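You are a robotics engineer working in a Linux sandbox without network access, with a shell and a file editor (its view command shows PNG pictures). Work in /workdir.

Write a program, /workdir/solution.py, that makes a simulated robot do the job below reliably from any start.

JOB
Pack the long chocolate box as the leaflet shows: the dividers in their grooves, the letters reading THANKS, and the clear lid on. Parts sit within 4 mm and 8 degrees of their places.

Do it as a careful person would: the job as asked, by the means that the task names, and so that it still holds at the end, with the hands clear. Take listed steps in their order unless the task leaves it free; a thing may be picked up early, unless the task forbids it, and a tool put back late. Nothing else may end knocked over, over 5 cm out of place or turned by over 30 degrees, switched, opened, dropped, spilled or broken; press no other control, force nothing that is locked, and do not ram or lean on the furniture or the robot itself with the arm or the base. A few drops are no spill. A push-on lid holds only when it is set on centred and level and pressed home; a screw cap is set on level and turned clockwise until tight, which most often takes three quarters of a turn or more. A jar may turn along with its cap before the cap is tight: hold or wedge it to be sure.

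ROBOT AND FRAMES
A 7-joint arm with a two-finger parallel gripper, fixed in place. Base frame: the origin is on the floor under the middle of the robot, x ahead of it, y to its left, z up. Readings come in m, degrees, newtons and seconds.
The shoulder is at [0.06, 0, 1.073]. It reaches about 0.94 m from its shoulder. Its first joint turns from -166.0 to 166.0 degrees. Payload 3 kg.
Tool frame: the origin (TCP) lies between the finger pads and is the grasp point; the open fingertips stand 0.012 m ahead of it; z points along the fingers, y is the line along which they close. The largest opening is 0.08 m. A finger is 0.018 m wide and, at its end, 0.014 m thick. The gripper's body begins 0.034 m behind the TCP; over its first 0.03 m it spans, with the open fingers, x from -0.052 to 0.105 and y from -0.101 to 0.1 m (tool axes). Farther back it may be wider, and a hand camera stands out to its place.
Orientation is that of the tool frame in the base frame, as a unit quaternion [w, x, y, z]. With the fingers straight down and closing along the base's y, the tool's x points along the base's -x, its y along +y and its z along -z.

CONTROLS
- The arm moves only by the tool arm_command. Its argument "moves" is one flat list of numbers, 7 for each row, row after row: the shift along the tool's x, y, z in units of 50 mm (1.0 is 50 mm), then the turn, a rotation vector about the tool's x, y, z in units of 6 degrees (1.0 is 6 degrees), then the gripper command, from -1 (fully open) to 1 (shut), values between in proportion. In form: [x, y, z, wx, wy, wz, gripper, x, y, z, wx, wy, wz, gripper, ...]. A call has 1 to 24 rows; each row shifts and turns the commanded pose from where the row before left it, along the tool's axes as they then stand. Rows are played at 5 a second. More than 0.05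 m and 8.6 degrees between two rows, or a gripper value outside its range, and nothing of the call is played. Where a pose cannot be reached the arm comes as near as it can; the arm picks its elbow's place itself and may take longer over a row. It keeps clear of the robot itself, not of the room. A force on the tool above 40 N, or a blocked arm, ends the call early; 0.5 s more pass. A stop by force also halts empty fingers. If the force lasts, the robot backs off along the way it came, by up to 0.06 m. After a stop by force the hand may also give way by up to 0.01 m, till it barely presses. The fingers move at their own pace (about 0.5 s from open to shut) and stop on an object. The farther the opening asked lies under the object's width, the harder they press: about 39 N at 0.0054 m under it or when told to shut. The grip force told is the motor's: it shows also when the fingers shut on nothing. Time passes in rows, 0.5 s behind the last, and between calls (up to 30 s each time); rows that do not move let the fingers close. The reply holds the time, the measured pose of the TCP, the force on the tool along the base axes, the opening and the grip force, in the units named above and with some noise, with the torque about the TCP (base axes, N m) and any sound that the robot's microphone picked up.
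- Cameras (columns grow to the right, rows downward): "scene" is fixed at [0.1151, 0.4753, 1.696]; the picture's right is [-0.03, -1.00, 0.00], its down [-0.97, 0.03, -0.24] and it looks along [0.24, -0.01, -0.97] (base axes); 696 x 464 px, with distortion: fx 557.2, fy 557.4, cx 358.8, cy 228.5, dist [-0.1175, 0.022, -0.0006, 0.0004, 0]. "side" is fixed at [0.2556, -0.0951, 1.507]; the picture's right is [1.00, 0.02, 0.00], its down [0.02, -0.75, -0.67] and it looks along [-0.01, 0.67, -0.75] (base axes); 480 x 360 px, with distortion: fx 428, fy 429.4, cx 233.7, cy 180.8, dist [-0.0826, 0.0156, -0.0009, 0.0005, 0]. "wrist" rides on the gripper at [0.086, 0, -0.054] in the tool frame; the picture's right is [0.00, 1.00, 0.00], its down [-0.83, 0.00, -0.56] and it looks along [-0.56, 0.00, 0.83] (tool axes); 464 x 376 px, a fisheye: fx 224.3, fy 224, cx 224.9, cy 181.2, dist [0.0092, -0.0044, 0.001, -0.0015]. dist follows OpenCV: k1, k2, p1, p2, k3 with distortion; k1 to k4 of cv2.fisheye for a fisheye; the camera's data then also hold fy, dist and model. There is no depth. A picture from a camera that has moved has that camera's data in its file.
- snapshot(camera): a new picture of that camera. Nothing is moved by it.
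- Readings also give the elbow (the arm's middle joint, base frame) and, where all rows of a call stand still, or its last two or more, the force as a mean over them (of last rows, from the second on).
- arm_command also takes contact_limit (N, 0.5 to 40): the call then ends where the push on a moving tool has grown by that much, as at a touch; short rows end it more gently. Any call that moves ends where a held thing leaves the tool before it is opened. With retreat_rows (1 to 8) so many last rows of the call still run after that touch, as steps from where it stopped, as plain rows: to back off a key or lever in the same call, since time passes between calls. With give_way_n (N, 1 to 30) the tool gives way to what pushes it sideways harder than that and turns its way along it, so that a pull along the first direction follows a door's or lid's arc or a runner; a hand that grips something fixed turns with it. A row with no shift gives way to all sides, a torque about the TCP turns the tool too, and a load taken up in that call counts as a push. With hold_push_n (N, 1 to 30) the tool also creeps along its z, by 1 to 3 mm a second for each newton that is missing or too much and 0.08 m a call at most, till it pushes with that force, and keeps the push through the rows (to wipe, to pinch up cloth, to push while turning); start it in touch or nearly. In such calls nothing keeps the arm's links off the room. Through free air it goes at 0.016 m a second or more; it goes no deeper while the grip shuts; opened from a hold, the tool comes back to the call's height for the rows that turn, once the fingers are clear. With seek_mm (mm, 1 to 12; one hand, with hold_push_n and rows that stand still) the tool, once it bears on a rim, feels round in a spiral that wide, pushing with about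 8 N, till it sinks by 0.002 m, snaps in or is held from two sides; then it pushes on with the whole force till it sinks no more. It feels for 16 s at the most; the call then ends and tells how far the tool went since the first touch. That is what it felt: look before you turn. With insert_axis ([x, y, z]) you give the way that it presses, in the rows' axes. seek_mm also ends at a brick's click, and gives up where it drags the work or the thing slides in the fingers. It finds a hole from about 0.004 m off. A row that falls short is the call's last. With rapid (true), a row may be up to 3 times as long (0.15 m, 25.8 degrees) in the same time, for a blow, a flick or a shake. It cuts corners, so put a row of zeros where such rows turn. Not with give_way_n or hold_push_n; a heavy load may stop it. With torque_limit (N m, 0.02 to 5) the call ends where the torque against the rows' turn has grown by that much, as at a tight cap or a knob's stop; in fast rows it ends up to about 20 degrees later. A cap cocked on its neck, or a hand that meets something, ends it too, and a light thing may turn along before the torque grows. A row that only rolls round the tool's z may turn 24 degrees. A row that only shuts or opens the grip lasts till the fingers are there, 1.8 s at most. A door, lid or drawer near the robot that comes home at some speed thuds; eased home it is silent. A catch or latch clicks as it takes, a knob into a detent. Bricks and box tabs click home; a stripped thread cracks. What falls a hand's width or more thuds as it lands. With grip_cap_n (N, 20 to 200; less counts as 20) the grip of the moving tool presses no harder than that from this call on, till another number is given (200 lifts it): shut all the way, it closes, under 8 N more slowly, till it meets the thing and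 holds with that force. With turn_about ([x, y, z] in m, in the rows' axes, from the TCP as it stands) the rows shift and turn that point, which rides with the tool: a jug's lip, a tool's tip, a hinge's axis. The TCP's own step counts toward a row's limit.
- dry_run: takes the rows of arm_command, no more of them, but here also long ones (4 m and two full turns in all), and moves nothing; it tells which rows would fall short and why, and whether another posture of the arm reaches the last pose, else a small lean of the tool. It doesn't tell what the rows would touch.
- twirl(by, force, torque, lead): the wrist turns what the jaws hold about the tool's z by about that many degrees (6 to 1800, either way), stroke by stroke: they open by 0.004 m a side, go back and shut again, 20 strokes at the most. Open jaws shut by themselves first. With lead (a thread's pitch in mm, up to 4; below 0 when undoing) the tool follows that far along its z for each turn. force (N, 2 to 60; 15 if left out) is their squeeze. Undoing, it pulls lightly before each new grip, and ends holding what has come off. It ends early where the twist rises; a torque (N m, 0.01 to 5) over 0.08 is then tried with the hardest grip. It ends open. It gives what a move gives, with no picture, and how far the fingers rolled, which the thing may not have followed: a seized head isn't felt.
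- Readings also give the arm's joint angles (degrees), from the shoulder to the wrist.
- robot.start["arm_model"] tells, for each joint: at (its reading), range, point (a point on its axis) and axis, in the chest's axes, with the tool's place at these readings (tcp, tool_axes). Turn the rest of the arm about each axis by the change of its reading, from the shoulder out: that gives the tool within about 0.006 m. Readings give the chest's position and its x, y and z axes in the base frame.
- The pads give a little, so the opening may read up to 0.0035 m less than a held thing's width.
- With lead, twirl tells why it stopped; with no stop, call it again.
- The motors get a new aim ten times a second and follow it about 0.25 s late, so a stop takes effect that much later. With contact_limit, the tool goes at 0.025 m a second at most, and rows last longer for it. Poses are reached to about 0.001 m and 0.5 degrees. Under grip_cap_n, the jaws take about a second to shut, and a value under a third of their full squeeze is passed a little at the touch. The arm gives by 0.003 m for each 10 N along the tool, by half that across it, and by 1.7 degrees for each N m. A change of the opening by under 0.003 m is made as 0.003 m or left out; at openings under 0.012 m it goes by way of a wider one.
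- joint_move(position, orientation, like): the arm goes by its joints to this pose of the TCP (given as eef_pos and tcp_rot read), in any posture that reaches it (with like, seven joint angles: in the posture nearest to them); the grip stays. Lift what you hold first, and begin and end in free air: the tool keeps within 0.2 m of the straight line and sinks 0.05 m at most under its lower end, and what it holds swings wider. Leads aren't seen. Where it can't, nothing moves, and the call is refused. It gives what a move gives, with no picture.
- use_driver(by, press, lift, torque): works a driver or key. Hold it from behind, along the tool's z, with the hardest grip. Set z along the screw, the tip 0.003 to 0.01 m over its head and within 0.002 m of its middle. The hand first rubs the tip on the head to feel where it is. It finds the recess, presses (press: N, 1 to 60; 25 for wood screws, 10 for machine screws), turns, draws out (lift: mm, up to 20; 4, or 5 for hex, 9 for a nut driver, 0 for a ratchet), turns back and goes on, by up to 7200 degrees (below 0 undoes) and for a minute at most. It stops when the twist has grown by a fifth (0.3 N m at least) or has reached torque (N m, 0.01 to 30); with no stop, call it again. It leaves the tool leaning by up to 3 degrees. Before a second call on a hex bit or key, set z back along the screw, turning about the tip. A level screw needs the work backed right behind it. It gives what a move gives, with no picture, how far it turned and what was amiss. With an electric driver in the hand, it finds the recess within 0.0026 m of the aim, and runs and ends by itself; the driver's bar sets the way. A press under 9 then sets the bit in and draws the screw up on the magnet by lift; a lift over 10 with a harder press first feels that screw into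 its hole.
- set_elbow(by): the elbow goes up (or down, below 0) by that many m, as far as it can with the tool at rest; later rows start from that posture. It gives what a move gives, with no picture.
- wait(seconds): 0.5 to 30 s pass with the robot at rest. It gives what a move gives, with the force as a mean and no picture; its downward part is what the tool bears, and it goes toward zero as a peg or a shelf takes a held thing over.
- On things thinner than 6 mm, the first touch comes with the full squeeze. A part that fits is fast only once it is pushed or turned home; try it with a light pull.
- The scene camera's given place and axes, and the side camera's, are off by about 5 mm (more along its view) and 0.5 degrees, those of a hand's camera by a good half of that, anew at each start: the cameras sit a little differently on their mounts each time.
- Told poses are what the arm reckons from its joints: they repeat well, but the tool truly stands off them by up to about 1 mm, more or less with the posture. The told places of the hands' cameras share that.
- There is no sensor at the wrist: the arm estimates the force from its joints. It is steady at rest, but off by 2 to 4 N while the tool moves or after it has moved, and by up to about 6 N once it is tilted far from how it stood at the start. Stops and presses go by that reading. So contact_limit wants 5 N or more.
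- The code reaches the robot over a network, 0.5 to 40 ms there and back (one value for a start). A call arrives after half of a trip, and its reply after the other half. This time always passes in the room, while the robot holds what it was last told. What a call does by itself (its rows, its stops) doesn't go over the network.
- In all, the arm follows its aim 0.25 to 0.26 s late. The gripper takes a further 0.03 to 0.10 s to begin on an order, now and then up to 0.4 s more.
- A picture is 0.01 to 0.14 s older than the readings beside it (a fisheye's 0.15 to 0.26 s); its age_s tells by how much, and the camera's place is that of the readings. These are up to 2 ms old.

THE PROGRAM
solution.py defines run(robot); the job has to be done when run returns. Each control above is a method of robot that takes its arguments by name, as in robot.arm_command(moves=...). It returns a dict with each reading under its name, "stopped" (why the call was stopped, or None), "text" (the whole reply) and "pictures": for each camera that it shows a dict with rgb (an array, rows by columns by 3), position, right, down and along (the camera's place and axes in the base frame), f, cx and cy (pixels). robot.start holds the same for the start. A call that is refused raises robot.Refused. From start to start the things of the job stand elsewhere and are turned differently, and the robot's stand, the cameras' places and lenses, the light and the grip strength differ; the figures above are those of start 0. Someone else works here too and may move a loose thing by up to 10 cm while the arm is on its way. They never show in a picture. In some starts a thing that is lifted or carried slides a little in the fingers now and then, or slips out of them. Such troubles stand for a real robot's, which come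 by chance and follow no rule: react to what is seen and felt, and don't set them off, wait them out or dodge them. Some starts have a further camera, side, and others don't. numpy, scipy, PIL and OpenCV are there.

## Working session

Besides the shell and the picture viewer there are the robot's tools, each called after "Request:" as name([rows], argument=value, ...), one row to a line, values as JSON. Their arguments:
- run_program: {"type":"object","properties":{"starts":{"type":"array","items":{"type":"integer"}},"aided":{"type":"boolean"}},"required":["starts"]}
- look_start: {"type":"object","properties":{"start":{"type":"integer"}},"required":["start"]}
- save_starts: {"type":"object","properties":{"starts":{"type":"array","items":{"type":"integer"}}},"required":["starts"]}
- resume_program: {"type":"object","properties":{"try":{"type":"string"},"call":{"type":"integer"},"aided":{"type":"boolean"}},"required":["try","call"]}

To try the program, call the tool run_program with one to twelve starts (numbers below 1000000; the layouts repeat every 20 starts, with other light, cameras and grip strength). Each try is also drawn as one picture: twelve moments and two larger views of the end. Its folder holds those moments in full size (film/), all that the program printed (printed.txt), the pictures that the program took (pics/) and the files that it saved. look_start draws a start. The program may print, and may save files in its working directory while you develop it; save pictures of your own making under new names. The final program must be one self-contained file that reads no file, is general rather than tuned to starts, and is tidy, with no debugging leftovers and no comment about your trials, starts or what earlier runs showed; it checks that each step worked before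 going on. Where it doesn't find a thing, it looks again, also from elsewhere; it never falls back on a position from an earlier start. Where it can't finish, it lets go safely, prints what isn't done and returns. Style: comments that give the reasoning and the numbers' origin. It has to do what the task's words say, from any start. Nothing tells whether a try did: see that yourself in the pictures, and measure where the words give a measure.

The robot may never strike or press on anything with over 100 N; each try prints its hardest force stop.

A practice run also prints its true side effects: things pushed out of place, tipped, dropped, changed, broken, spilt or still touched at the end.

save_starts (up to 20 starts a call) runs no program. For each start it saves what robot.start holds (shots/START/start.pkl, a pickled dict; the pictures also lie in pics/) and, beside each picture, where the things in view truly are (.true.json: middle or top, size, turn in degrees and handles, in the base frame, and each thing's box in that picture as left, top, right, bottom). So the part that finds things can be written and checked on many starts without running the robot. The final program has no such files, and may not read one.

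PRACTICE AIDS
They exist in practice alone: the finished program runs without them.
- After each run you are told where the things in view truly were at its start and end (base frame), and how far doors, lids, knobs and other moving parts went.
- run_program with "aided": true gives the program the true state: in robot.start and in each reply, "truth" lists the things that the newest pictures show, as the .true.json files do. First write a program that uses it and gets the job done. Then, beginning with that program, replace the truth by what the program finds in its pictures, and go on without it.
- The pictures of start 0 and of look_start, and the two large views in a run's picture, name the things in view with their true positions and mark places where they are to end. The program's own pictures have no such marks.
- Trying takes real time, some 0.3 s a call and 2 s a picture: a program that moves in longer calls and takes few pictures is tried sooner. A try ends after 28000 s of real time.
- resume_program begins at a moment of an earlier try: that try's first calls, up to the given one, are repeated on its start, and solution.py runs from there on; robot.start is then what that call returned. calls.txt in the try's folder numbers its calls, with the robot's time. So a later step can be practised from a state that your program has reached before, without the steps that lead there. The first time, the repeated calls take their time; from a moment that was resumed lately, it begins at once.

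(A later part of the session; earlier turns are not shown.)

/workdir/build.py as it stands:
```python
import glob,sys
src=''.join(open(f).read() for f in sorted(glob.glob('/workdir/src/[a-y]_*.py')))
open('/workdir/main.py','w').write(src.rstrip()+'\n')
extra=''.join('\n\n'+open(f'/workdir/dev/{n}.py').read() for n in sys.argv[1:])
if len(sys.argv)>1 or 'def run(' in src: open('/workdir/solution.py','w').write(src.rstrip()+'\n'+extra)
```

Request:
run_program(starts=[540,541,542,543,544,546,547,548,550,551,552,554])

```text
start 540: the program ran to its end; ended at 552 s after 437 calls; force stops 0; side effects: none; picture: runs/083_start540/film.png
truly, at the start (base frame, m): long chocolate box middle [0.326, 0.519, 0.729], turned -64.0 degrees; card divider middle [0.198, 0.667, 0.743], turned -55.0 degrees; card divider middle [0.228, 0.687, 0.743], turned -55.0 degrees; card divider middle [0.257, 0.708, 0.743], turned -55.0 degrees; card divider middle [0.287, 0.728, 0.743], turned -55.0 degrees; card divider middle [0.316, 0.749, 0.743], turned -55.0 degrees; pink letter chocolate middle [0.316, 0.373, 0.732], turned 110.0 degrees; yellow letter chocolate middle [0.376, 0.279, 0.732], turned 66.0 degrees; green letter chocolate middle [0.336, 0.316, 0.732], turned 141.0 degrees; blue letter chocolate middle [0.167, 0.514, 0.732], turned 32.0 degrees; orange letter chocolate middle [0.463, 0.32, 0.74], turned 57.0 degrees; purple letter chocolate middle [0.57, 0.499, 0.732], turned -90.0 degrees; clear chocolate box lid middle [0.433, 0.598, 0.736], turned -39.0 degrees; peach wrapping sheet middle [-0.279, 0.562, 0.62], its own corners [[-0.456, 0.562, 0.62], [-0.279, 0.385, 0.62], [-0.103, 0.562, 0.62], [-0.279, 0.739, 0.62]], 100% lying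 open
truly, at the end (base frame, m): long chocolate box middle [0.325, 0.516, 0.729], turned -63.0 degrees; card divider middle [0.292, 0.579, 0.737], turned 27.0 degrees; card divider middle [0.309, 0.547, 0.737], turned -153.0 degrees; card divider middle [0.325, 0.516, 0.737], turned -153.0 degrees; card divider middle [0.341, 0.484, 0.737], turned -153.0 degrees; card divider middle [0.358, 0.452, 0.737], turned -153.0 degrees; pink letter chocolate middle [0.286, 0.594, 0.736], turned -63.0 degrees; yellow letter chocolate middle [0.301, 0.563, 0.736], turned 117.0 degrees; green letter chocolate middle [0.317, 0.531, 0.736], turned -62.0 degrees; blue letter chocolate middle [0.333, 0.5, 0.736], turned -63.0 degrees; orange letter chocolate middle [0.349, 0.468, 0.736], turned -63.0 degrees; purple letter chocolate middle [0.365, 0.438, 0.736], turned -62.0 degrees; clear chocolate box lid middle [0.324, 0.516, 0.74], turned -63.0 degrees; divider rack middle [0.257, 0.706, 0.729], turned -55.0 degrees; setting board middle [0.502, 0.368, 0.724], turned -45.0 degrees; chocolate leaflet middle [0.528, 0.737, 0.853], turned -46.0 degrees
truly, parts that move: top small-parts cabinet drawer slides from 0 (shut) to 315 (open) mm: 0 at the start, 0 to 0 on the way, 0 at the end
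The box is packed.

start 541: the program ran to its end; ended at 471 s after 382 calls; force stops 0; side effects: none; picture: runs/083_start541/film.png
truly, at the start (base frame, m): long chocolate box middle [0.374, 0.546, 0.729], turned -46.0 degrees; card divider middle [0.146, 0.606, 0.743], turned -25.0 degrees; card divider middle [0.161, 0.639, 0.743], turned -25.0 degrees; card divider middle [0.176, 0.671, 0.743], turned -25.0 degrees; card divider middle [0.191, 0.704, 0.743], turned -25.0 degrees; card divider middle [0.207, 0.737, 0.743], turned -25.0 degrees; pink letter chocolate middle [0.549, 0.302, 0.737], turned 141.0 degrees; yellow letter chocolate middle [0.44, 0.615, 0.732], turned -50.0 degrees; green letter chocolate middle [0.331, 0.331, 0.732], turned -80.0 degrees; blue letter chocolate middle [0.259, 0.374, 0.732], turned 19.0 degrees; orange letter chocolate middle [0.482, 0.43, 0.74], turned 62.0 degrees; purple letter chocolate middle [0.531, 0.534, 0.732], turned -119.0 degrees; clear chocolate box lid middle [0.272, 0.478, 0.736], turned 135.0 degrees; divider rack middle [0.176, 0.671, 0.729], turned -25.0 degrees
truly, at the end (base frame, m): long chocolate box middle [0.378, 0.547, 0.729], turned -45.0 degrees; card divider middle [0.327, 0.597, 0.737], turned -135.0 degrees; card divider middle [0.352, 0.572, 0.737], turned -135.0 degrees; card divider middle [0.378, 0.547, 0.737], turned -135.0 degrees; card divider middle [0.403, 0.522, 0.737], turned -135.0 degrees; card divider middle [0.429, 0.497, 0.737], turned -135.0 degrees; pink letter chocolate middle [0.314, 0.61, 0.736], turned -43.0 degrees; yellow letter chocolate middle [0.339, 0.585, 0.736], turned -45.0 degrees; green letter chocolate middle [0.365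, 0.559, 0.736], turned -44.0 degrees; blue letter chocolate middle [0.389, 0.534, 0.736], turned -45.0 degrees; orange letter chocolate middle [0.416, 0.51, 0.736], turned -45.0 degrees; purple letter chocolate middle [0.442, 0.484, 0.736], turned -45.0 degrees; clear chocolate box lid middle [0.377, 0.547, 0.74], turned 135.0 degrees; setting board middle [0.5, 0.367, 0.724], turned -48.0 degrees; divider rack middle [0.175, 0.67, 0.729], turned -26.0 degrees; chocolate leaflet middle [0.54, 0.719, 0.853], turned -46.0 degrees
truly, parts that move: top small-parts cabinet drawer slides from 0 (shut) to 315 (open) mm: 0 at the start, 0 to 0 on the way, 0 at the end
Trouble: the K is not to be seen.
The box is packed.

start 542: the program ran to its end; ended at 506 s after 412 calls; force stops 0; side effects: none; picture: runs/083_start542/film.png
truly, at the start (base frame, m): long chocolate box middle [0.061, 0.703, 0.729], turned 57.0 degrees; card divider middle [0.105, 0.545, 0.743], turned -32.0 degrees; card divider middle [0.124, 0.576, 0.743], turned -32.0 degrees; card divider middle [0.144, 0.606, 0.743], turned -32.0 degrees; card divider middle [0.163, 0.637, 0.743], turned -32.0 degrees; card divider middle [0.182, 0.667, 0.743], turned -32.0 degrees; pink letter chocolate middle [0.232, 0.572, 0.732], turned 83.0 degrees; yellow letter chocolate middle [0.45, 0.281, 0.738], turned 99.0 degrees; green letter chocolate middle [0.312, 0.5, 0.732], turned 11.0 degrees; blue letter chocolate middle [0.268, 0.378, 0.732], turned -72.0 degrees; orange letter chocolate middle [0.231, 0.429, 0.732], turned 36.0 degrees; purple letter chocolate middle [0.547, 0.508, 0.732], turned -171.0 degrees; clear chocolate box lid middle [0.363, 0.622, 0.736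], turned -42.0 degrees; divider rack middle [0.144, 0.606, 0.729], turned -32.0 degrees; setting board middle [0.431, 0.368, 0.724], turned -45.0 degrees; chocolate leaflet middle [0.434, 0.758, 0.853], turned -46.0 degrees
truly, at the end (base frame, m): long chocolate box middle [0.058, 0.706, 0.729], turned 57.0 degrees; card divider middle [0.097, 0.765, 0.737], turned -33.0 degrees; card divider middle [0.078, 0.735, 0.737], turned -33.0 degrees; card divider middle [0.058, 0.706, 0.737], turned -33.0 degrees; card divider middle [0.037, 0.676, 0.737], turned -33.0 degrees; card divider middle [0.018, 0.646, 0.737], turned -33.0 degrees; pink letter chocolate middle [0.107, 0.779, 0.736], turned -123.0 degrees; yellow letter chocolate middle [0.087, 0.75, 0.736], turned -123.0 degrees; green letter chocolate middle [0.067, 0.72, 0.736], turned -123.0 degrees; blue letter chocolate middle [0.048, 0.692, 0.736], turned -123.0 degrees; orange letter chocolate middle [0.029, 0.662, 0.736], turned -122.0 degrees; purple letter chocolate middle [0.009, 0.631, 0.736], turned -124.0 degrees; clear chocolate box lid middle [0.058, 0.705, 0.74], turned 57.0 degrees; divider rack middle [0.142, 0.604, 0.729], turned -33.0 degrees; chocolate leaflet middle [0.434, 0.758, 0.853], turned -46.0 degrees
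truly, parts that move: top small-parts cabinet drawer slides from 0 (shut) to 315 (open) mm: 0 at the start, 0 to 0 on the way, 0 at the end
Trouble: the leaflet is not to be seen.
The box is packed.

start 543: the program ran to its end; ended at 513 s after 401 calls; force stops 0; side effects: none; picture: runs/083_start543/film.png
truly, at the start (base frame, m): long chocolate box middle [0.333, 0.165, 0.729], turned -87.0 degrees; card divider middle [0.28, 0.33, 0.743], turned -86.0 degrees; card divider middle [0.315, 0.332, 0.743], turned -86.0 degrees; card divider middle [0.351, 0.335, 0.743], turned -86.0 degrees; card divider middle [0.387, 0.337, 0.743], turned -86.0 degrees; card divider middle [0.423, 0.339, 0.743], turned -86.0 degrees; pink letter chocolate middle [0.396, -0.18, 0.736], turned 174.0 degrees; yellow letter chocolate middle [0.36, -0.017, 0.736], turned -90.0 degrees; green letter chocolate middle [0.424, 0.069, 0.732], turned -21.0 degrees; blue letter chocolate middle [0.456, 0.006, 0.732], turned -167.0 degrees; orange letter chocolate middle [0.291, -0.025, 0.732], turned -74.0 degrees; purple letter chocolate middle [0.262, 0.029, 0.732], turned 77.0 degrees; clear chocolate box lid middle [0.55, 0.151, 0.736], turned -87.0 degrees; chocolate leaflet middle [0.699, 0.12, 0.853], turned -90.0 degrees; setting board middle [0.429, -0.102, 0.724], turned -93.0 degrees; divider rack middle [0.351, 0.335, 0.729], turned -86.0 degrees
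truly, at the end (base frame, m): long chocolate box middle [0.346, 0.162, 0.729], turned -85.0 degrees; card divider middle [0.339, 0.233, 0.737], turned -175.0 degrees; card divider middle [0.343, 0.197, 0.737], turned -175.0 degrees; card divider middle [0.346, 0.162, 0.737], turned -175.0 degrees; card divider middle [0.349, 0.126, 0.737], turned -175.0 degrees; card divider middle [0.353, 0.091, 0.737], turned -175.0 degrees; pink letter chocolate middle [0.337, 0.25, 0.736], turned -83.0 degrees; yellow letter chocolate middle [0.341, 0.215, 0.736], turned -85.0 degrees; green letter chocolate middle [0.345, 0.179, 0.736], turned -85.0 degrees; blue letter chocolate middle [0.348, 0.144, 0.736], turned -85.0 degrees; orange letter chocolate middle [0.351, 0.108, 0.736], turned -85.0 degrees; purple letter chocolate middle [0.355, 0.073, 0.736], turned -85.0 degrees; clear chocolate box lid middle [0.346, 0.162, 0.74], turned -85.0 degrees; divider rack middle [0.349, 0.334, 0.729], turned -86.0 degrees; chocolate leaflet middle [0.699, 0.12, 0.853], turned -90.0 degrees; setting board middle [0.429, -0.102, 0.724], turned -93.0 degrees
truly, parts that move: top small-parts cabinet drawer slides from 0 (shut) to 315 (open) mm: 0 at the start, 0 to 0 on the way, 0 at the end
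The box is packed.

start 544: the program ran to its end; ended at 458 s after 378 calls; force stops 0; side effects: none; picture: runs/083_start544/film.png
truly, at the start (base frame, m): long chocolate box middle [0.419, 0.15, 0.729], turned -42.0 degrees; card divider middle [0.391, 0.324, 0.743], turned -92.0 degrees; card divider middle [0.427, 0.323, 0.743], turned -92.0 degrees; card divider middle [0.463, 0.322, 0.743], turned -92.0 degrees; card divider middle [0.499, 0.32, 0.743], turned -92.0 degrees; card divider middle [0.535, 0.319, 0.743], turned -92.0 degrees; pink letter chocolate middle [0.522, -0.034, 0.732], turned -86.0 degrees; yellow letter chocolate middle [0.396, -0.227, 0.737], turned 162.0 degrees; green letter chocolate middle [0.33, -0.177, 0.732], turned -90.0 degrees; blue letter chocolate middle [0.595, -0.068, 0.732], turned 64.0 degrees; orange letter chocolate middle [0.409, 0.013, 0.732], turned 148.0 degrees; purple letter chocolate middle [0.446, -0.111, 0.74], turned -152.0 degrees; clear chocolate box lid middle [0.589, 0.09, 0.736], turned -90.0 degrees; setting board middle [0.465, -0.145, 0.724], turned -90.0 degrees; chocolate leaflet middle [0.745, 0.056, 0.853], turned -92.0 degrees
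truly, at the end (base frame, m): long chocolate box middle [0.424, 0.15, 0.729], turned -42.0 degrees; card divider middle [0.371, 0.198, 0.737], turned -132.0 degrees; card divider middle [0.398, 0.174, 0.737], turned -132.0 degrees; card divider middle [0.424, 0.15, 0.737], turned -132.0 degrees; card divider middle [0.451, 0.126, 0.737], turned -132.0 degrees; card divider middle [0.477, 0.103, 0.737], turned -132.0 degrees; pink letter chocolate middle [0.357, 0.209, 0.736], turned -42.0 degrees; yellow letter chocolate middle [0.385, 0.186, 0.736], turned -42.0 degrees; green letter chocolate middle [0.411, 0.162, 0.736], turned -41.0 degrees; blue letter chocolate middle [0.438, 0.138, 0.736], turned 138.0 degrees; orange letter chocolate middle [0.465, 0.114, 0.736], turned -42.0 degrees; purple letter chocolate middle [0.491, 0.09, 0.736], turned -42.0 degrees; clear chocolate box lid middle [0.424, 0.15, 0.74], turned -42.0 degrees; divider rack middle [0.462, 0.321, 0.729], turned -92.0 degrees; chocolate leaflet middle [0.745, 0.056, 0.853], turned -92.0 degrees; setting board middle [0.465, -0.145, 0.724], turned -90.0 degrees
truly, parts that move: top small-parts cabinet drawer slides from 0 (shut) to 315 (open) mm: 0 at the start, 0 to 0 on the way, 0 at the end
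The box is packed.

start 546: the program ran to its end; ended at 481 s after 399 calls; force stops 0; side effects: none; picture: runs/083_start546/film.png
truly, at the start (base frame, m): long chocolate box middle [0.535, 0.12, 0.729], turned -90.0 degrees; card divider middle [0.437, 0.369, 0.743], turned -81.0 degrees; card divider middle [0.473, 0.375, 0.743], turned -81.0 degrees; card divider middle [0.509, 0.38, 0.743], turned -81.0 degrees; card divider middle [0.544, 0.385, 0.743], turned -81.0 degrees; card divider middle [0.58, 0.391, 0.743], turned -81.0 degrees; pink letter chocolate middle [0.368, -0.004, 0.732], turned -161.0 degrees; yellow letter chocolate middle [0.4, 0.124, 0.732], turned 81.0 degrees; green letter chocolate middle [0.664, -0.18, 0.736], turned -97.0 degrees; blue letter chocolate middle [0.388, 0.252, 0.732], turned -28.0 degrees; orange letter chocolate middle [0.508, -0.177, 0.735], turned 179.0 degrees; purple letter chocolate middle [0.456, 0.064, 0.732], turned -81.0 degrees; clear chocolate box lid middle [0.633, 0.149, 0.736], turned -76.0 degrees; setting board middle [0.576, -0.088, 0.724], turned -97.0 degrees; chocolate leaflet middle [0.799, 0.12, 0.853], turned -90.0 degrees; sealed wafer carton middle [0.6, -0.467, 0.791], turned -105.0 degrees
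truly, at the end (base frame, m): long chocolate box middle [0.539, 0.12, 0.729], turned -89.0 degrees; card divider middle [0.538, 0.191, 0.737], turned -179.0 degrees; card divider middle [0.538, 0.155, 0.737], turned -179.0 degrees; card divider middle [0.538, 0.12, 0.737], turned -179.0 degrees; card divider middle [0.539, 0.085, 0.737], turned -179.0 degrees; card divider middle [0.539, 0.049, 0.737], turned -180.0 degrees; pink letter chocolate middle [0.538, 0.209, 0.736], turned -89.0 degrees; yellow letter chocolate middle [0.538, 0.173, 0.736], turned 91.0 degrees; green letter chocolate middle [0.538, 0.138, 0.736], turned -89.0 degrees; blue letter chocolate middle [0.539, 0.102, 0.736], turned -89.0 degrees; orange letter chocolate middle [0.539, 0.066, 0.736], turned -89.0 degrees; purple letter chocolate middle [0.54, 0.031, 0.736], turned -89.0 degrees; clear chocolate box lid middle [0.538, 0.121, 0.74], turned -89.0 degrees; setting board middle [0.576, -0.088, 0.724], turned -97.0 degrees; divider rack middle [0.508, 0.38, 0.729], turned -81.0 degrees; chocolate leaflet middle [0.799, 0.12, 0.853], turned -90.0 degrees
truly, parts that move: top small-parts cabinet drawer slides from 0 (shut) to 315 (open) mm: 0 at the start, 0 to 0 on the way, 0 at the end
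Trouble: the part slipped out of the fingers.
The box is packed.

start 547: the program ran to its end; ended at 585 s after 488 calls; force stops 0; side effects: none; picture: runs/083_start547/film.png
truly, at the start (base frame, m): long chocolate box middle [0.354, 0.545, 0.729], turned -58.0 degrees; card divider middle [0.182, 0.682, 0.743], turned -58.0 degrees; card divider middle [0.213, 0.701, 0.743], turned -58.0 degrees; card divider middle [0.243, 0.72, 0.743], turned -58.0 degrees; card divider middle [0.274, 0.739, 0.743], turned -58.0 degrees; card divider middle [0.304, 0.759, 0.743], turned -58.0 degrees; pink letter chocolate middle [0.225, 0.43, 0.732], turned -144.0 degrees; yellow letter chocolate middle [0.535, 0.49, 0.732], turned 102.0 degrees; green letter chocolate middle [0.338, 0.428, 0.732], turned -175.0 degrees; blue letter chocolate middle [0.528, 0.334, 0.74], turned -166.0 degrees; orange letter chocolate middle [0.219, 0.518, 0.732], turned 149.0 degrees; purple letter chocolate middle [0.301, 0.385, 0.732], turned 110.0 degrees; clear chocolate box lid middle [0.434, 0.622, 0.736], turned -44.0 degrees; setting board middle [0.469, 0.323, 0.724], turned -40.0 degrees; divider rack middle [0.243, 0.72, 0.729], turned -58.0 degrees
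truly, at the end (base frame, m): long chocolate box middle [0.365, 0.548, 0.729], turned -55.0 degrees; card divider middle [0.324, 0.607, 0.737], turned -146.0 degrees; card divider middle [0.344, 0.577, 0.737], turned -146.0 degrees; card divider middle [0.364, 0.548, 0.737], turned -146.0 degrees; card divider middle [0.386, 0.519, 0.737], turned -145.0 degrees; card divider middle [0.406, 0.49, 0.737], turned -145.0 degrees; pink letter chocolate middle [0.313, 0.621, 0.736], turned -55.0 degrees; yellow letter chocolate middle [0.333, 0.592, 0.736], turned 124.0 degrees; green letter chocolate middle [0.354, 0.563, 0.736], turned -55.0 degrees; blue letter chocolate middle [0.375, 0.533, 0.736], turned -55.0 degrees; orange letter chocolate middle [0.395, 0.505, 0.736], turned -52.0 degrees; purple letter chocolate middle [0.416, 0.477, 0.736], turned 127.0 degrees; clear chocolate box lid middle [0.364, 0.548, 0.74], turned -55.0 degrees; divider rack middle [0.242, 0.722, 0.729], turned -57.0 degrees; setting board middle [0.469, 0.323, 0.724], turned -40.0 degrees; chocolate leaflet middle [0.548, 0.721, 0.853], turned -45.0 degrees
Trouble: the part slipped out of the fingers.
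The box is packed.

start 548: the program ran to its end; ended at 466 s after 405 calls; force stops 0; side effects: none; picture: runs/083_start548/film.png
truly, at the start (base frame, m): long chocolate box middle [0.735, 0.12, 0.729], turned -90.0 degrees; card divider middle [0.686, 0.361, 0.743], turned -100.0 degrees; card divider middle [0.722, 0.354, 0.743], turned -100.0 degrees; card divider middle [0.757, 0.348, 0.743], turned -100.0 degrees; card divider middle [0.793, 0.341, 0.743], turned -100.0 degrees; card divider middle [0.828, 0.335, 0.743], turned -100.0 degrees; pink letter chocolate middle [0.594, 0.126, 0.732], turned -167.0 degrees; yellow letter chocolate middle [0.658, 0.018, 0.732], turned -141.0 degrees; green letter chocolate middle [0.656, 0.158, 0.732], turned 71.0 degrees; blue letter chocolate middle [0.63, -0.107, 0.736], turned 114.0 degrees; orange letter chocolate middle [0.55, -0.025, 0.732], turned 123.0 degrees; purple letter chocolate middle [0.627, 0.216, 0.732], turned 113.0 degrees; clear chocolate box lid middle [0.812, 0.152, 0.736], turned -88.0 degrees; divider rack middle [0.757, 0.348, 0.729], turned -100.0 degrees
truly, at the end (base frame, m): long chocolate box middle [0.734, 0.119, 0.729], turned -89.0 degrees; card divider middle [0.733, 0.19, 0.737], turned -179.0 degrees; card divider middle [0.734, 0.155, 0.737], turned -179.0 degrees; card divider middle [0.734, 0.119, 0.737], turned -179.0 degrees; card divider middle [0.735, 0.083, 0.737], turned -179.0 degrees; card divider middle [0.735, 0.048, 0.737], turned -179.0 degrees; pink letter chocolate middle [0.732, 0.208, 0.736], turned -89.0 degrees; yellow letter chocolate middle [0.733, 0.171, 0.736], turned -89.0 degrees; green letter chocolate middle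 [0.734, 0.136, 0.736], turned -88.0 degrees; blue letter chocolate middle [0.735, 0.1, 0.736], turned 91.0 degrees; orange letter chocolate middle [0.736, 0.066, 0.736], turned -89.0 degrees; purple letter chocolate middle [0.735, 0.03, 0.736], turned 90.0 degrees; clear chocolate box lid middle [0.734, 0.12, 0.74], turned -89.0 degrees; setting board middle [0.749, -0.097, 0.724], turned -87.0 degrees; divider rack middle [0.755, 0.348, 0.729], turned -100.0 degrees; chocolate leaflet middle [0.986, 0.181, 0.853], turned -91.0 degrees
The box is packed.

start 550: the program ran to its end; ended at 434 s after 360 calls; force stops 0; side effects: none; picture: runs/083_start550/film.png
truly, at the start (base frame, m): long chocolate box middle [0.343, 0.461, 0.729], turned 138.0 degrees; card divider middle [0.195, 0.625, 0.743], turned -51.0 degrees; card divider middle [0.223, 0.647, 0.743], turned -51.0 degrees; card divider middle [0.251, 0.67, 0.743], turned -51.0 degrees; card divider middle [0.279, 0.693, 0.743], turned -51.0 degrees; card divider middle [0.306, 0.715, 0.743], turned -51.0 degrees; pink letter chocolate middle [0.616, 0.371, 0.74], turned 111.0 degrees; yellow letter chocolate middle [0.359, 0.315, 0.732], turned -71.0 degrees; green letter chocolate middle [0.541, 0.43, 0.74], turned 53.0 degrees; blue letter chocolate middle [0.45, 0.24, 0.732], turned -27.0 degrees; orange letter chocolate middle [0.513, 0.36, 0.74], turned 16.0 degrees; purple letter chocolate middle [0.294, 0.361, 0.732], turned -76.0 degrees; clear chocolate box lid middle [0.432, 0.567, 0.736], turned -37.0 degrees; divider rack middle [0.251, 0.67, 0.729], turned -51.0 degrees
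truly, at the end (base frame, m): long chocolate box middle [0.347, 0.462, 0.729], turned 138.0 degrees; card divider middle [0.294, 0.509, 0.737], turned -132.0 degrees; card divider middle [0.32, 0.485, 0.737], turned -132.0 degrees; card divider middle [0.347, 0.461, 0.737], turned -132.0 degrees; card divider middle [0.373, 0.437, 0.737], turned -132.0 degrees; card divider middle [0.399, 0.414, 0.737], turned -132.0 degrees; pink letter chocolate middle [0.281, 0.521, 0.736], turned -42.0 degrees; yellow letter chocolate middle [0.307, 0.497, 0.736], turned -42.0 degrees; green letter chocolate middle [0.334, 0.473, 0.736], turned -42.0 degrees; blue letter chocolate middle [0.36, 0.449, 0.736], turned -42.0 degrees; orange letter chocolate middle [0.386, 0.426, 0.736], turned -42.0 degrees; purple letter chocolate middle [0.413, 0.401, 0.736], turned -42.0 degrees; clear chocolate box lid middle [0.346, 0.461, 0.74], turned -42.0 degrees; setting board middle [0.546, 0.349, 0.724], turned -42.0 degrees; divider rack middle [0.25, 0.669, 0.729], turned -51.0 degrees; chocolate leaflet middle [0.592, 0.671, 0.853], turned -46.0 degrees
The box is packed.

start 551: the program ran to its end; ended at 544 s after 468 calls; force stops 0; side effects: none; picture: runs/083_start551/film.png
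truly, at the start (base frame, m): long chocolate box middle [0.29, 0.528, 0.729], turned -44.0 degrees; card divider middle [0.059, 0.622, 0.743], turned -43.0 degrees; card divider middle [0.084, 0.649, 0.743], turned -43.0 degrees; card divider middle [0.108, 0.675, 0.743], turned -43.0 degrees; card divider middle [0.133, 0.701, 0.743], turned -43.0 degrees; card divider middle [0.158, 0.727, 0.743], turned -43.0 degrees; pink letter chocolate middle [0.5, 0.456, 0.74], turned -106.0 degrees; yellow letter chocolate middle [0.331, 0.333, 0.736], turned 139.0 degrees; green letter chocolate middle [0.276, 0.369, 0.732], turned -172.0 degrees; blue letter chocolate middle [0.13, 0.488, 0.732], turned 33.0 degrees; orange letter chocolate middle [0.519, 0.385, 0.74], turned 117.0 degrees; purple letter chocolate middle [0.182, 0.413, 0.732], turned 10.0 degrees; clear chocolate box lid middle [0.325, 0.624, 0.736], turned -42.0 degrees; setting board middle [0.449, 0.373, 0.724], turned -51.0 degrees
truly, at the end (base frame, m): long chocolate box middle [0.293, 0.528, 0.729], turned -43.0 degrees; card divider middle [0.241, 0.576, 0.737], turned -133.0 degrees; card divider middle [0.267, 0.552, 0.737], turned -132.0 degrees; card divider middle [0.293, 0.528, 0.737], turned -133.0 degrees; card divider middle [0.32, 0.504, 0.737], turned -132.0 degrees; card divider middle [0.345, 0.48, 0.737], turned -133.0 degrees; pink letter chocolate middle [0.227, 0.588, 0.736], turned -43.0 degrees; yellow letter chocolate middle [0.254, 0.564, 0.736], turned 138.0 degrees; green letter chocolate middle [0.28, 0.54, 0.736], turned -42.0 degrees; blue letter chocolate middle [0.306, 0.516, 0.736], turned -42.0 degrees; orange letter chocolate middle [0.332, 0.492, 0.736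], turned -43.0 degrees; purple letter chocolate middle [0.359, 0.468, 0.736], turned -43.0 degrees; clear chocolate box lid middle [0.292, 0.528, 0.74], turned -42.0 degrees; setting board middle [0.449, 0.373, 0.724], turned -51.0 degrees; divider rack middle [0.107, 0.673, 0.729], turned -43.0 degrees; chocolate leaflet middle [0.402, 0.782, 0.853], turned -44.0 degrees
truly, parts that move: top small-parts cabinet drawer slides from 0 (shut) to 315 (open) mm: 0 at the start, 0 to 0 on the way, 0 at the end
Trouble: the A is not to be seen.
Trouble: the part slipped out of the fingers.
Trouble: the part slipped out of the fingers.
Trouble: the part slipped out of the fingers.
The box is packed.

start 552: the program ran to its end; ended at 539 s after 432 calls; force stops 0; side effects: none; picture: runs/083_start552/film.png
truly, at the start (base frame, m): long chocolate box middle [0.074, 0.728, 0.729], turned 55.0 degrees; card divider middle [0.17, 0.562, 0.743], turned -50.0 degrees; card divider middle [0.198, 0.585, 0.743], turned -50.0 degrees; card divider middle [0.225, 0.608, 0.743], turned -50.0 degrees; card divider middle [0.253, 0.631, 0.743], turned -50.0 degrees; card divider middle [0.281, 0.654, 0.743], turned -50.0 degrees; pink letter chocolate middle [0.385, 0.306, 0.737], turned 157.0 degrees; yellow letter chocolate middle [0.4, 0.242, 0.732], turned -116.0 degrees; green letter chocolate middle [0.649, 0.467, 0.732], turned -34.0 degrees; blue letter chocolate middle [0.406, 0.398, 0.732], turned -84.0 degrees; orange letter chocolate middle [0.31, 0.55, 0.732], turned -122.0 degrees; purple letter chocolate middle [0.361, 0.438, 0.732], turned -47.0 degrees; clear chocolate box lid middle [0.442, 0.612, 0.736], turned -45.0 degrees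; setting board middle [0.497, 0.355, 0.724], turned -47.0 degrees; divider rack middle [0.225, 0.608, 0.729], turned -50.0 degrees; chocolate leaflet middle [0.548, 0.716, 0.853], turned -46.0 degrees
truly, at the end (base frame, m): long chocolate box middle [0.074, 0.731, 0.729], turned 53.0 degrees; card divider middle [0.116, 0.789, 0.737], turned -37.0 degrees; card divider middle [0.095, 0.76, 0.737], turned -37.0 degrees; card divider middle [0.074, 0.731, 0.737], turned -37.0 degrees; card divider middle [0.053, 0.702, 0.737], turned -37.0 degrees; card divider middle [0.031, 0.674, 0.737], turned -36.0 degrees; pink letter chocolate middle [0.127, 0.803, 0.736], turned -126.0 degrees; yellow letter chocolate middle [0.106, 0.775, 0.736], turned -126.0 degrees; green letter chocolate middle [0.084, 0.746, 0.736], turned -126.0 degrees; blue letter chocolate middle [0.063, 0.716, 0.736], turned -127.0 degrees; orange letter chocolate middle [0.043, 0.689, 0.736], turned -127.0 degrees; purple letter chocolate middle [0.021, 0.661, 0.736], turned 53.0 degrees; clear chocolate box lid middle [0.074, 0.731, 0.74], turned 54.0 degrees; divider rack middle [0.226, 0.608, 0.729], turned -50.0 degrees; peach wrapping sheet middle [-0.279, 0.562, 0.62], its own corners [[-0.456, 0.562, 0.62], [-0.279, 0.385, 0.62], [-0.103, 0.562, 0.62], [-0.279, 0.739, 0.62]], 100% lying open
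truly, parts that move: top small-parts cabinet drawer slides from 0 (shut) to 315 (open) mm: 0 at the start, 0 to 0 on the way, 0 at the end
Trouble: the part slipped out of the fingers.
The box is packed.

start 554: the program ran to its end; ended at 564 s after 460 calls; force stops 0; side effects: none; picture: runs/083_start554/film.png
truly, at the start (base frame, m): long chocolate box middle [0.321, 0.639, 0.729], turned 123.0 degrees; card divider middle [0.103, 0.727, 0.743], turned -57.0 degrees; card divider middle [0.133, 0.747, 0.743], turned -57.0 degrees; card divider middle [0.163, 0.767, 0.743], turned -57.0 degrees; card divider middle [0.193, 0.786, 0.743], turned -57.0 degrees; card divider middle [0.223, 0.806, 0.743], turned -57.0 degrees; pink letter chocolate middle [0.611, 0.508, 0.732], turned 105.0 degrees; yellow letter chocolate middle [0.192, 0.579, 0.732], turned 107.0 degrees; green letter chocolate middle [0.39, 0.399, 0.739], turned -14.0 degrees; blue letter chocolate middle [0.25, 0.484, 0.732], turned -56.0 degrees; orange letter chocolate middle [0.305, 0.422, 0.732], turned -168.0 degrees; purple letter chocolate middle [0.476, 0.561, 0.732], turned -2.0 degrees; clear chocolate box lid middle [0.428, 0.698, 0.736], turned -46.0 degrees
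truly, at the end (base frame, m): long chocolate box middle [0.321, 0.637, 0.729], turned 123.0 degrees; card divider middle [0.282, 0.696, 0.737], turned -147.0 degrees; card divider middle [0.302, 0.666, 0.737], turned -147.0 degrees; card divider middle [0.321, 0.637, 0.737], turned -147.0 degrees; card divider middle [0.341, 0.607, 0.737], turned -147.0 degrees; card divider middle [0.36, 0.577, 0.737], turned -147.0 degrees; pink letter chocolate middle [0.273, 0.712, 0.736], turned -57.0 degrees; yellow letter chocolate middle [0.291, 0.682, 0.736], turned 123.0 degrees; green letter chocolate middle [0.312, 0.652, 0.736], turned -57.0 degrees; blue letter chocolate middle [0.331, 0.621, 0.736], turned -56.0 degrees; orange letter chocolate middle [0.351, 0.592, 0.736], turned -56.0 degrees; purple letter chocolate middle [0.371, 0.562, 0.736], turned -57.0 degrees; clear chocolate box lid middle [0.321, 0.637, 0.74], turned -57.0 degrees; divider rack middle [0.16, 0.764, 0.729], turned -56.0 degrees; setting board middle [0.502, 0.438, 0.724], turned -45.0 degrees; chocolate leaflet middle [0.511, 0.82, 0.853], turned -44.0 degrees
truly, parts that move: top small-parts cabinet drawer slides from 0 (shut) to 315 (open) mm: 0 at the start, 0 to 0 on the way, 0 at the end
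Trouble: the part slipped out of the fingers.
Trouble: the part slipped out of the fingers.
The box is packed.
```

```bash
cd /workdir && python build.py && python lint.py; wc solution.py; head -80 solution.py
```

```text
2497 lines; long: [] trailing: []
unused run
[(2464, "print(f'Trouble: {trouble}.')"), (2494, 'def run(robot):'), (2496, 'print(f\'Not done: {", ".join(undone)}.\' if undone else \'The box is packed.\')')]
  2496  16444 128750 solution.py
"""Pack the chocolate box: five dividers, the letters THANKS, the clear lid.

Everything is measured with the wrist camera. A survey from above finds the parts by colour; close
up, models of their edges are fitted to the pictures. The box is measured again from right above
each place, in the same picture as the held part, so that the arm's own errors cancel.

Lengths are mm and angles degrees. Poses are 4 x 4 matrices in the base frame, with z counted from
the table top. The parts' sizes were measured on close pictures of them.
"""
import copy
from contextlib import suppress
from functools import lru_cache, partial
from itertools import chain, islice, product

import cv2
import numpy as np
from scipy import ndimage
from scipy.optimize import least_squares
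from scipy.spatial import ConvexHull
from scipy.spatial.transform import Rotation


class Trouble(Exception):
    """A step did not go as planned; the message says how."""


class Slipped(Trouble):
    """The held part has left the fingers."""


class NoWay(Trouble):
    """None of the poses asked for can be got to."""


class Cramped(Trouble):
    """A part or its place is hemmed in or too far off."""

    def __init__(self, name):
        super().__init__(f'there is no way to move the {name}')
        self.name = name


class Missing(Trouble):
    """A part is not where it was last seen."""

    def __init__(self, name):
        super().__init__(f'the {name} is not to be seen')
        self.name = name


# ---------------------------------------------------------------------------------------- poses

TABLE_HEIGHT = 720.0    # nominal; every close fit measures the height of its part again
SHOULDER = np.array([60.0, 0.0, 1073.0 - TABLE_HEIGHT])


def pose(position=(0, 0, 0), axes=np.eye(3)):
    matrix = np.eye(4)
    matrix[:3, :3], matrix[:3, 3] = axes, position
    return matrix


def shift(x=0.0, y=0.0, z=0.0):
    return pose((x, y, z))


def turn(x=0.0, y=0.0, z=0.0):
    """The turn by a rotation vector."""
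    return pose(axes=cv2.Rodrigues(np.radians([x, y, z]))[0])


def step(six):
    """The pose of a shift and a rotation vector, given as six numbers."""
    return shift(*six[:3]) @ turn(*six[3:])


def six_of(matrix):
    return np.r_[matrix[:3, 3], Rotation.from_matrix(matrix[:3, :3]).as_rotvec(degrees=True)]
```

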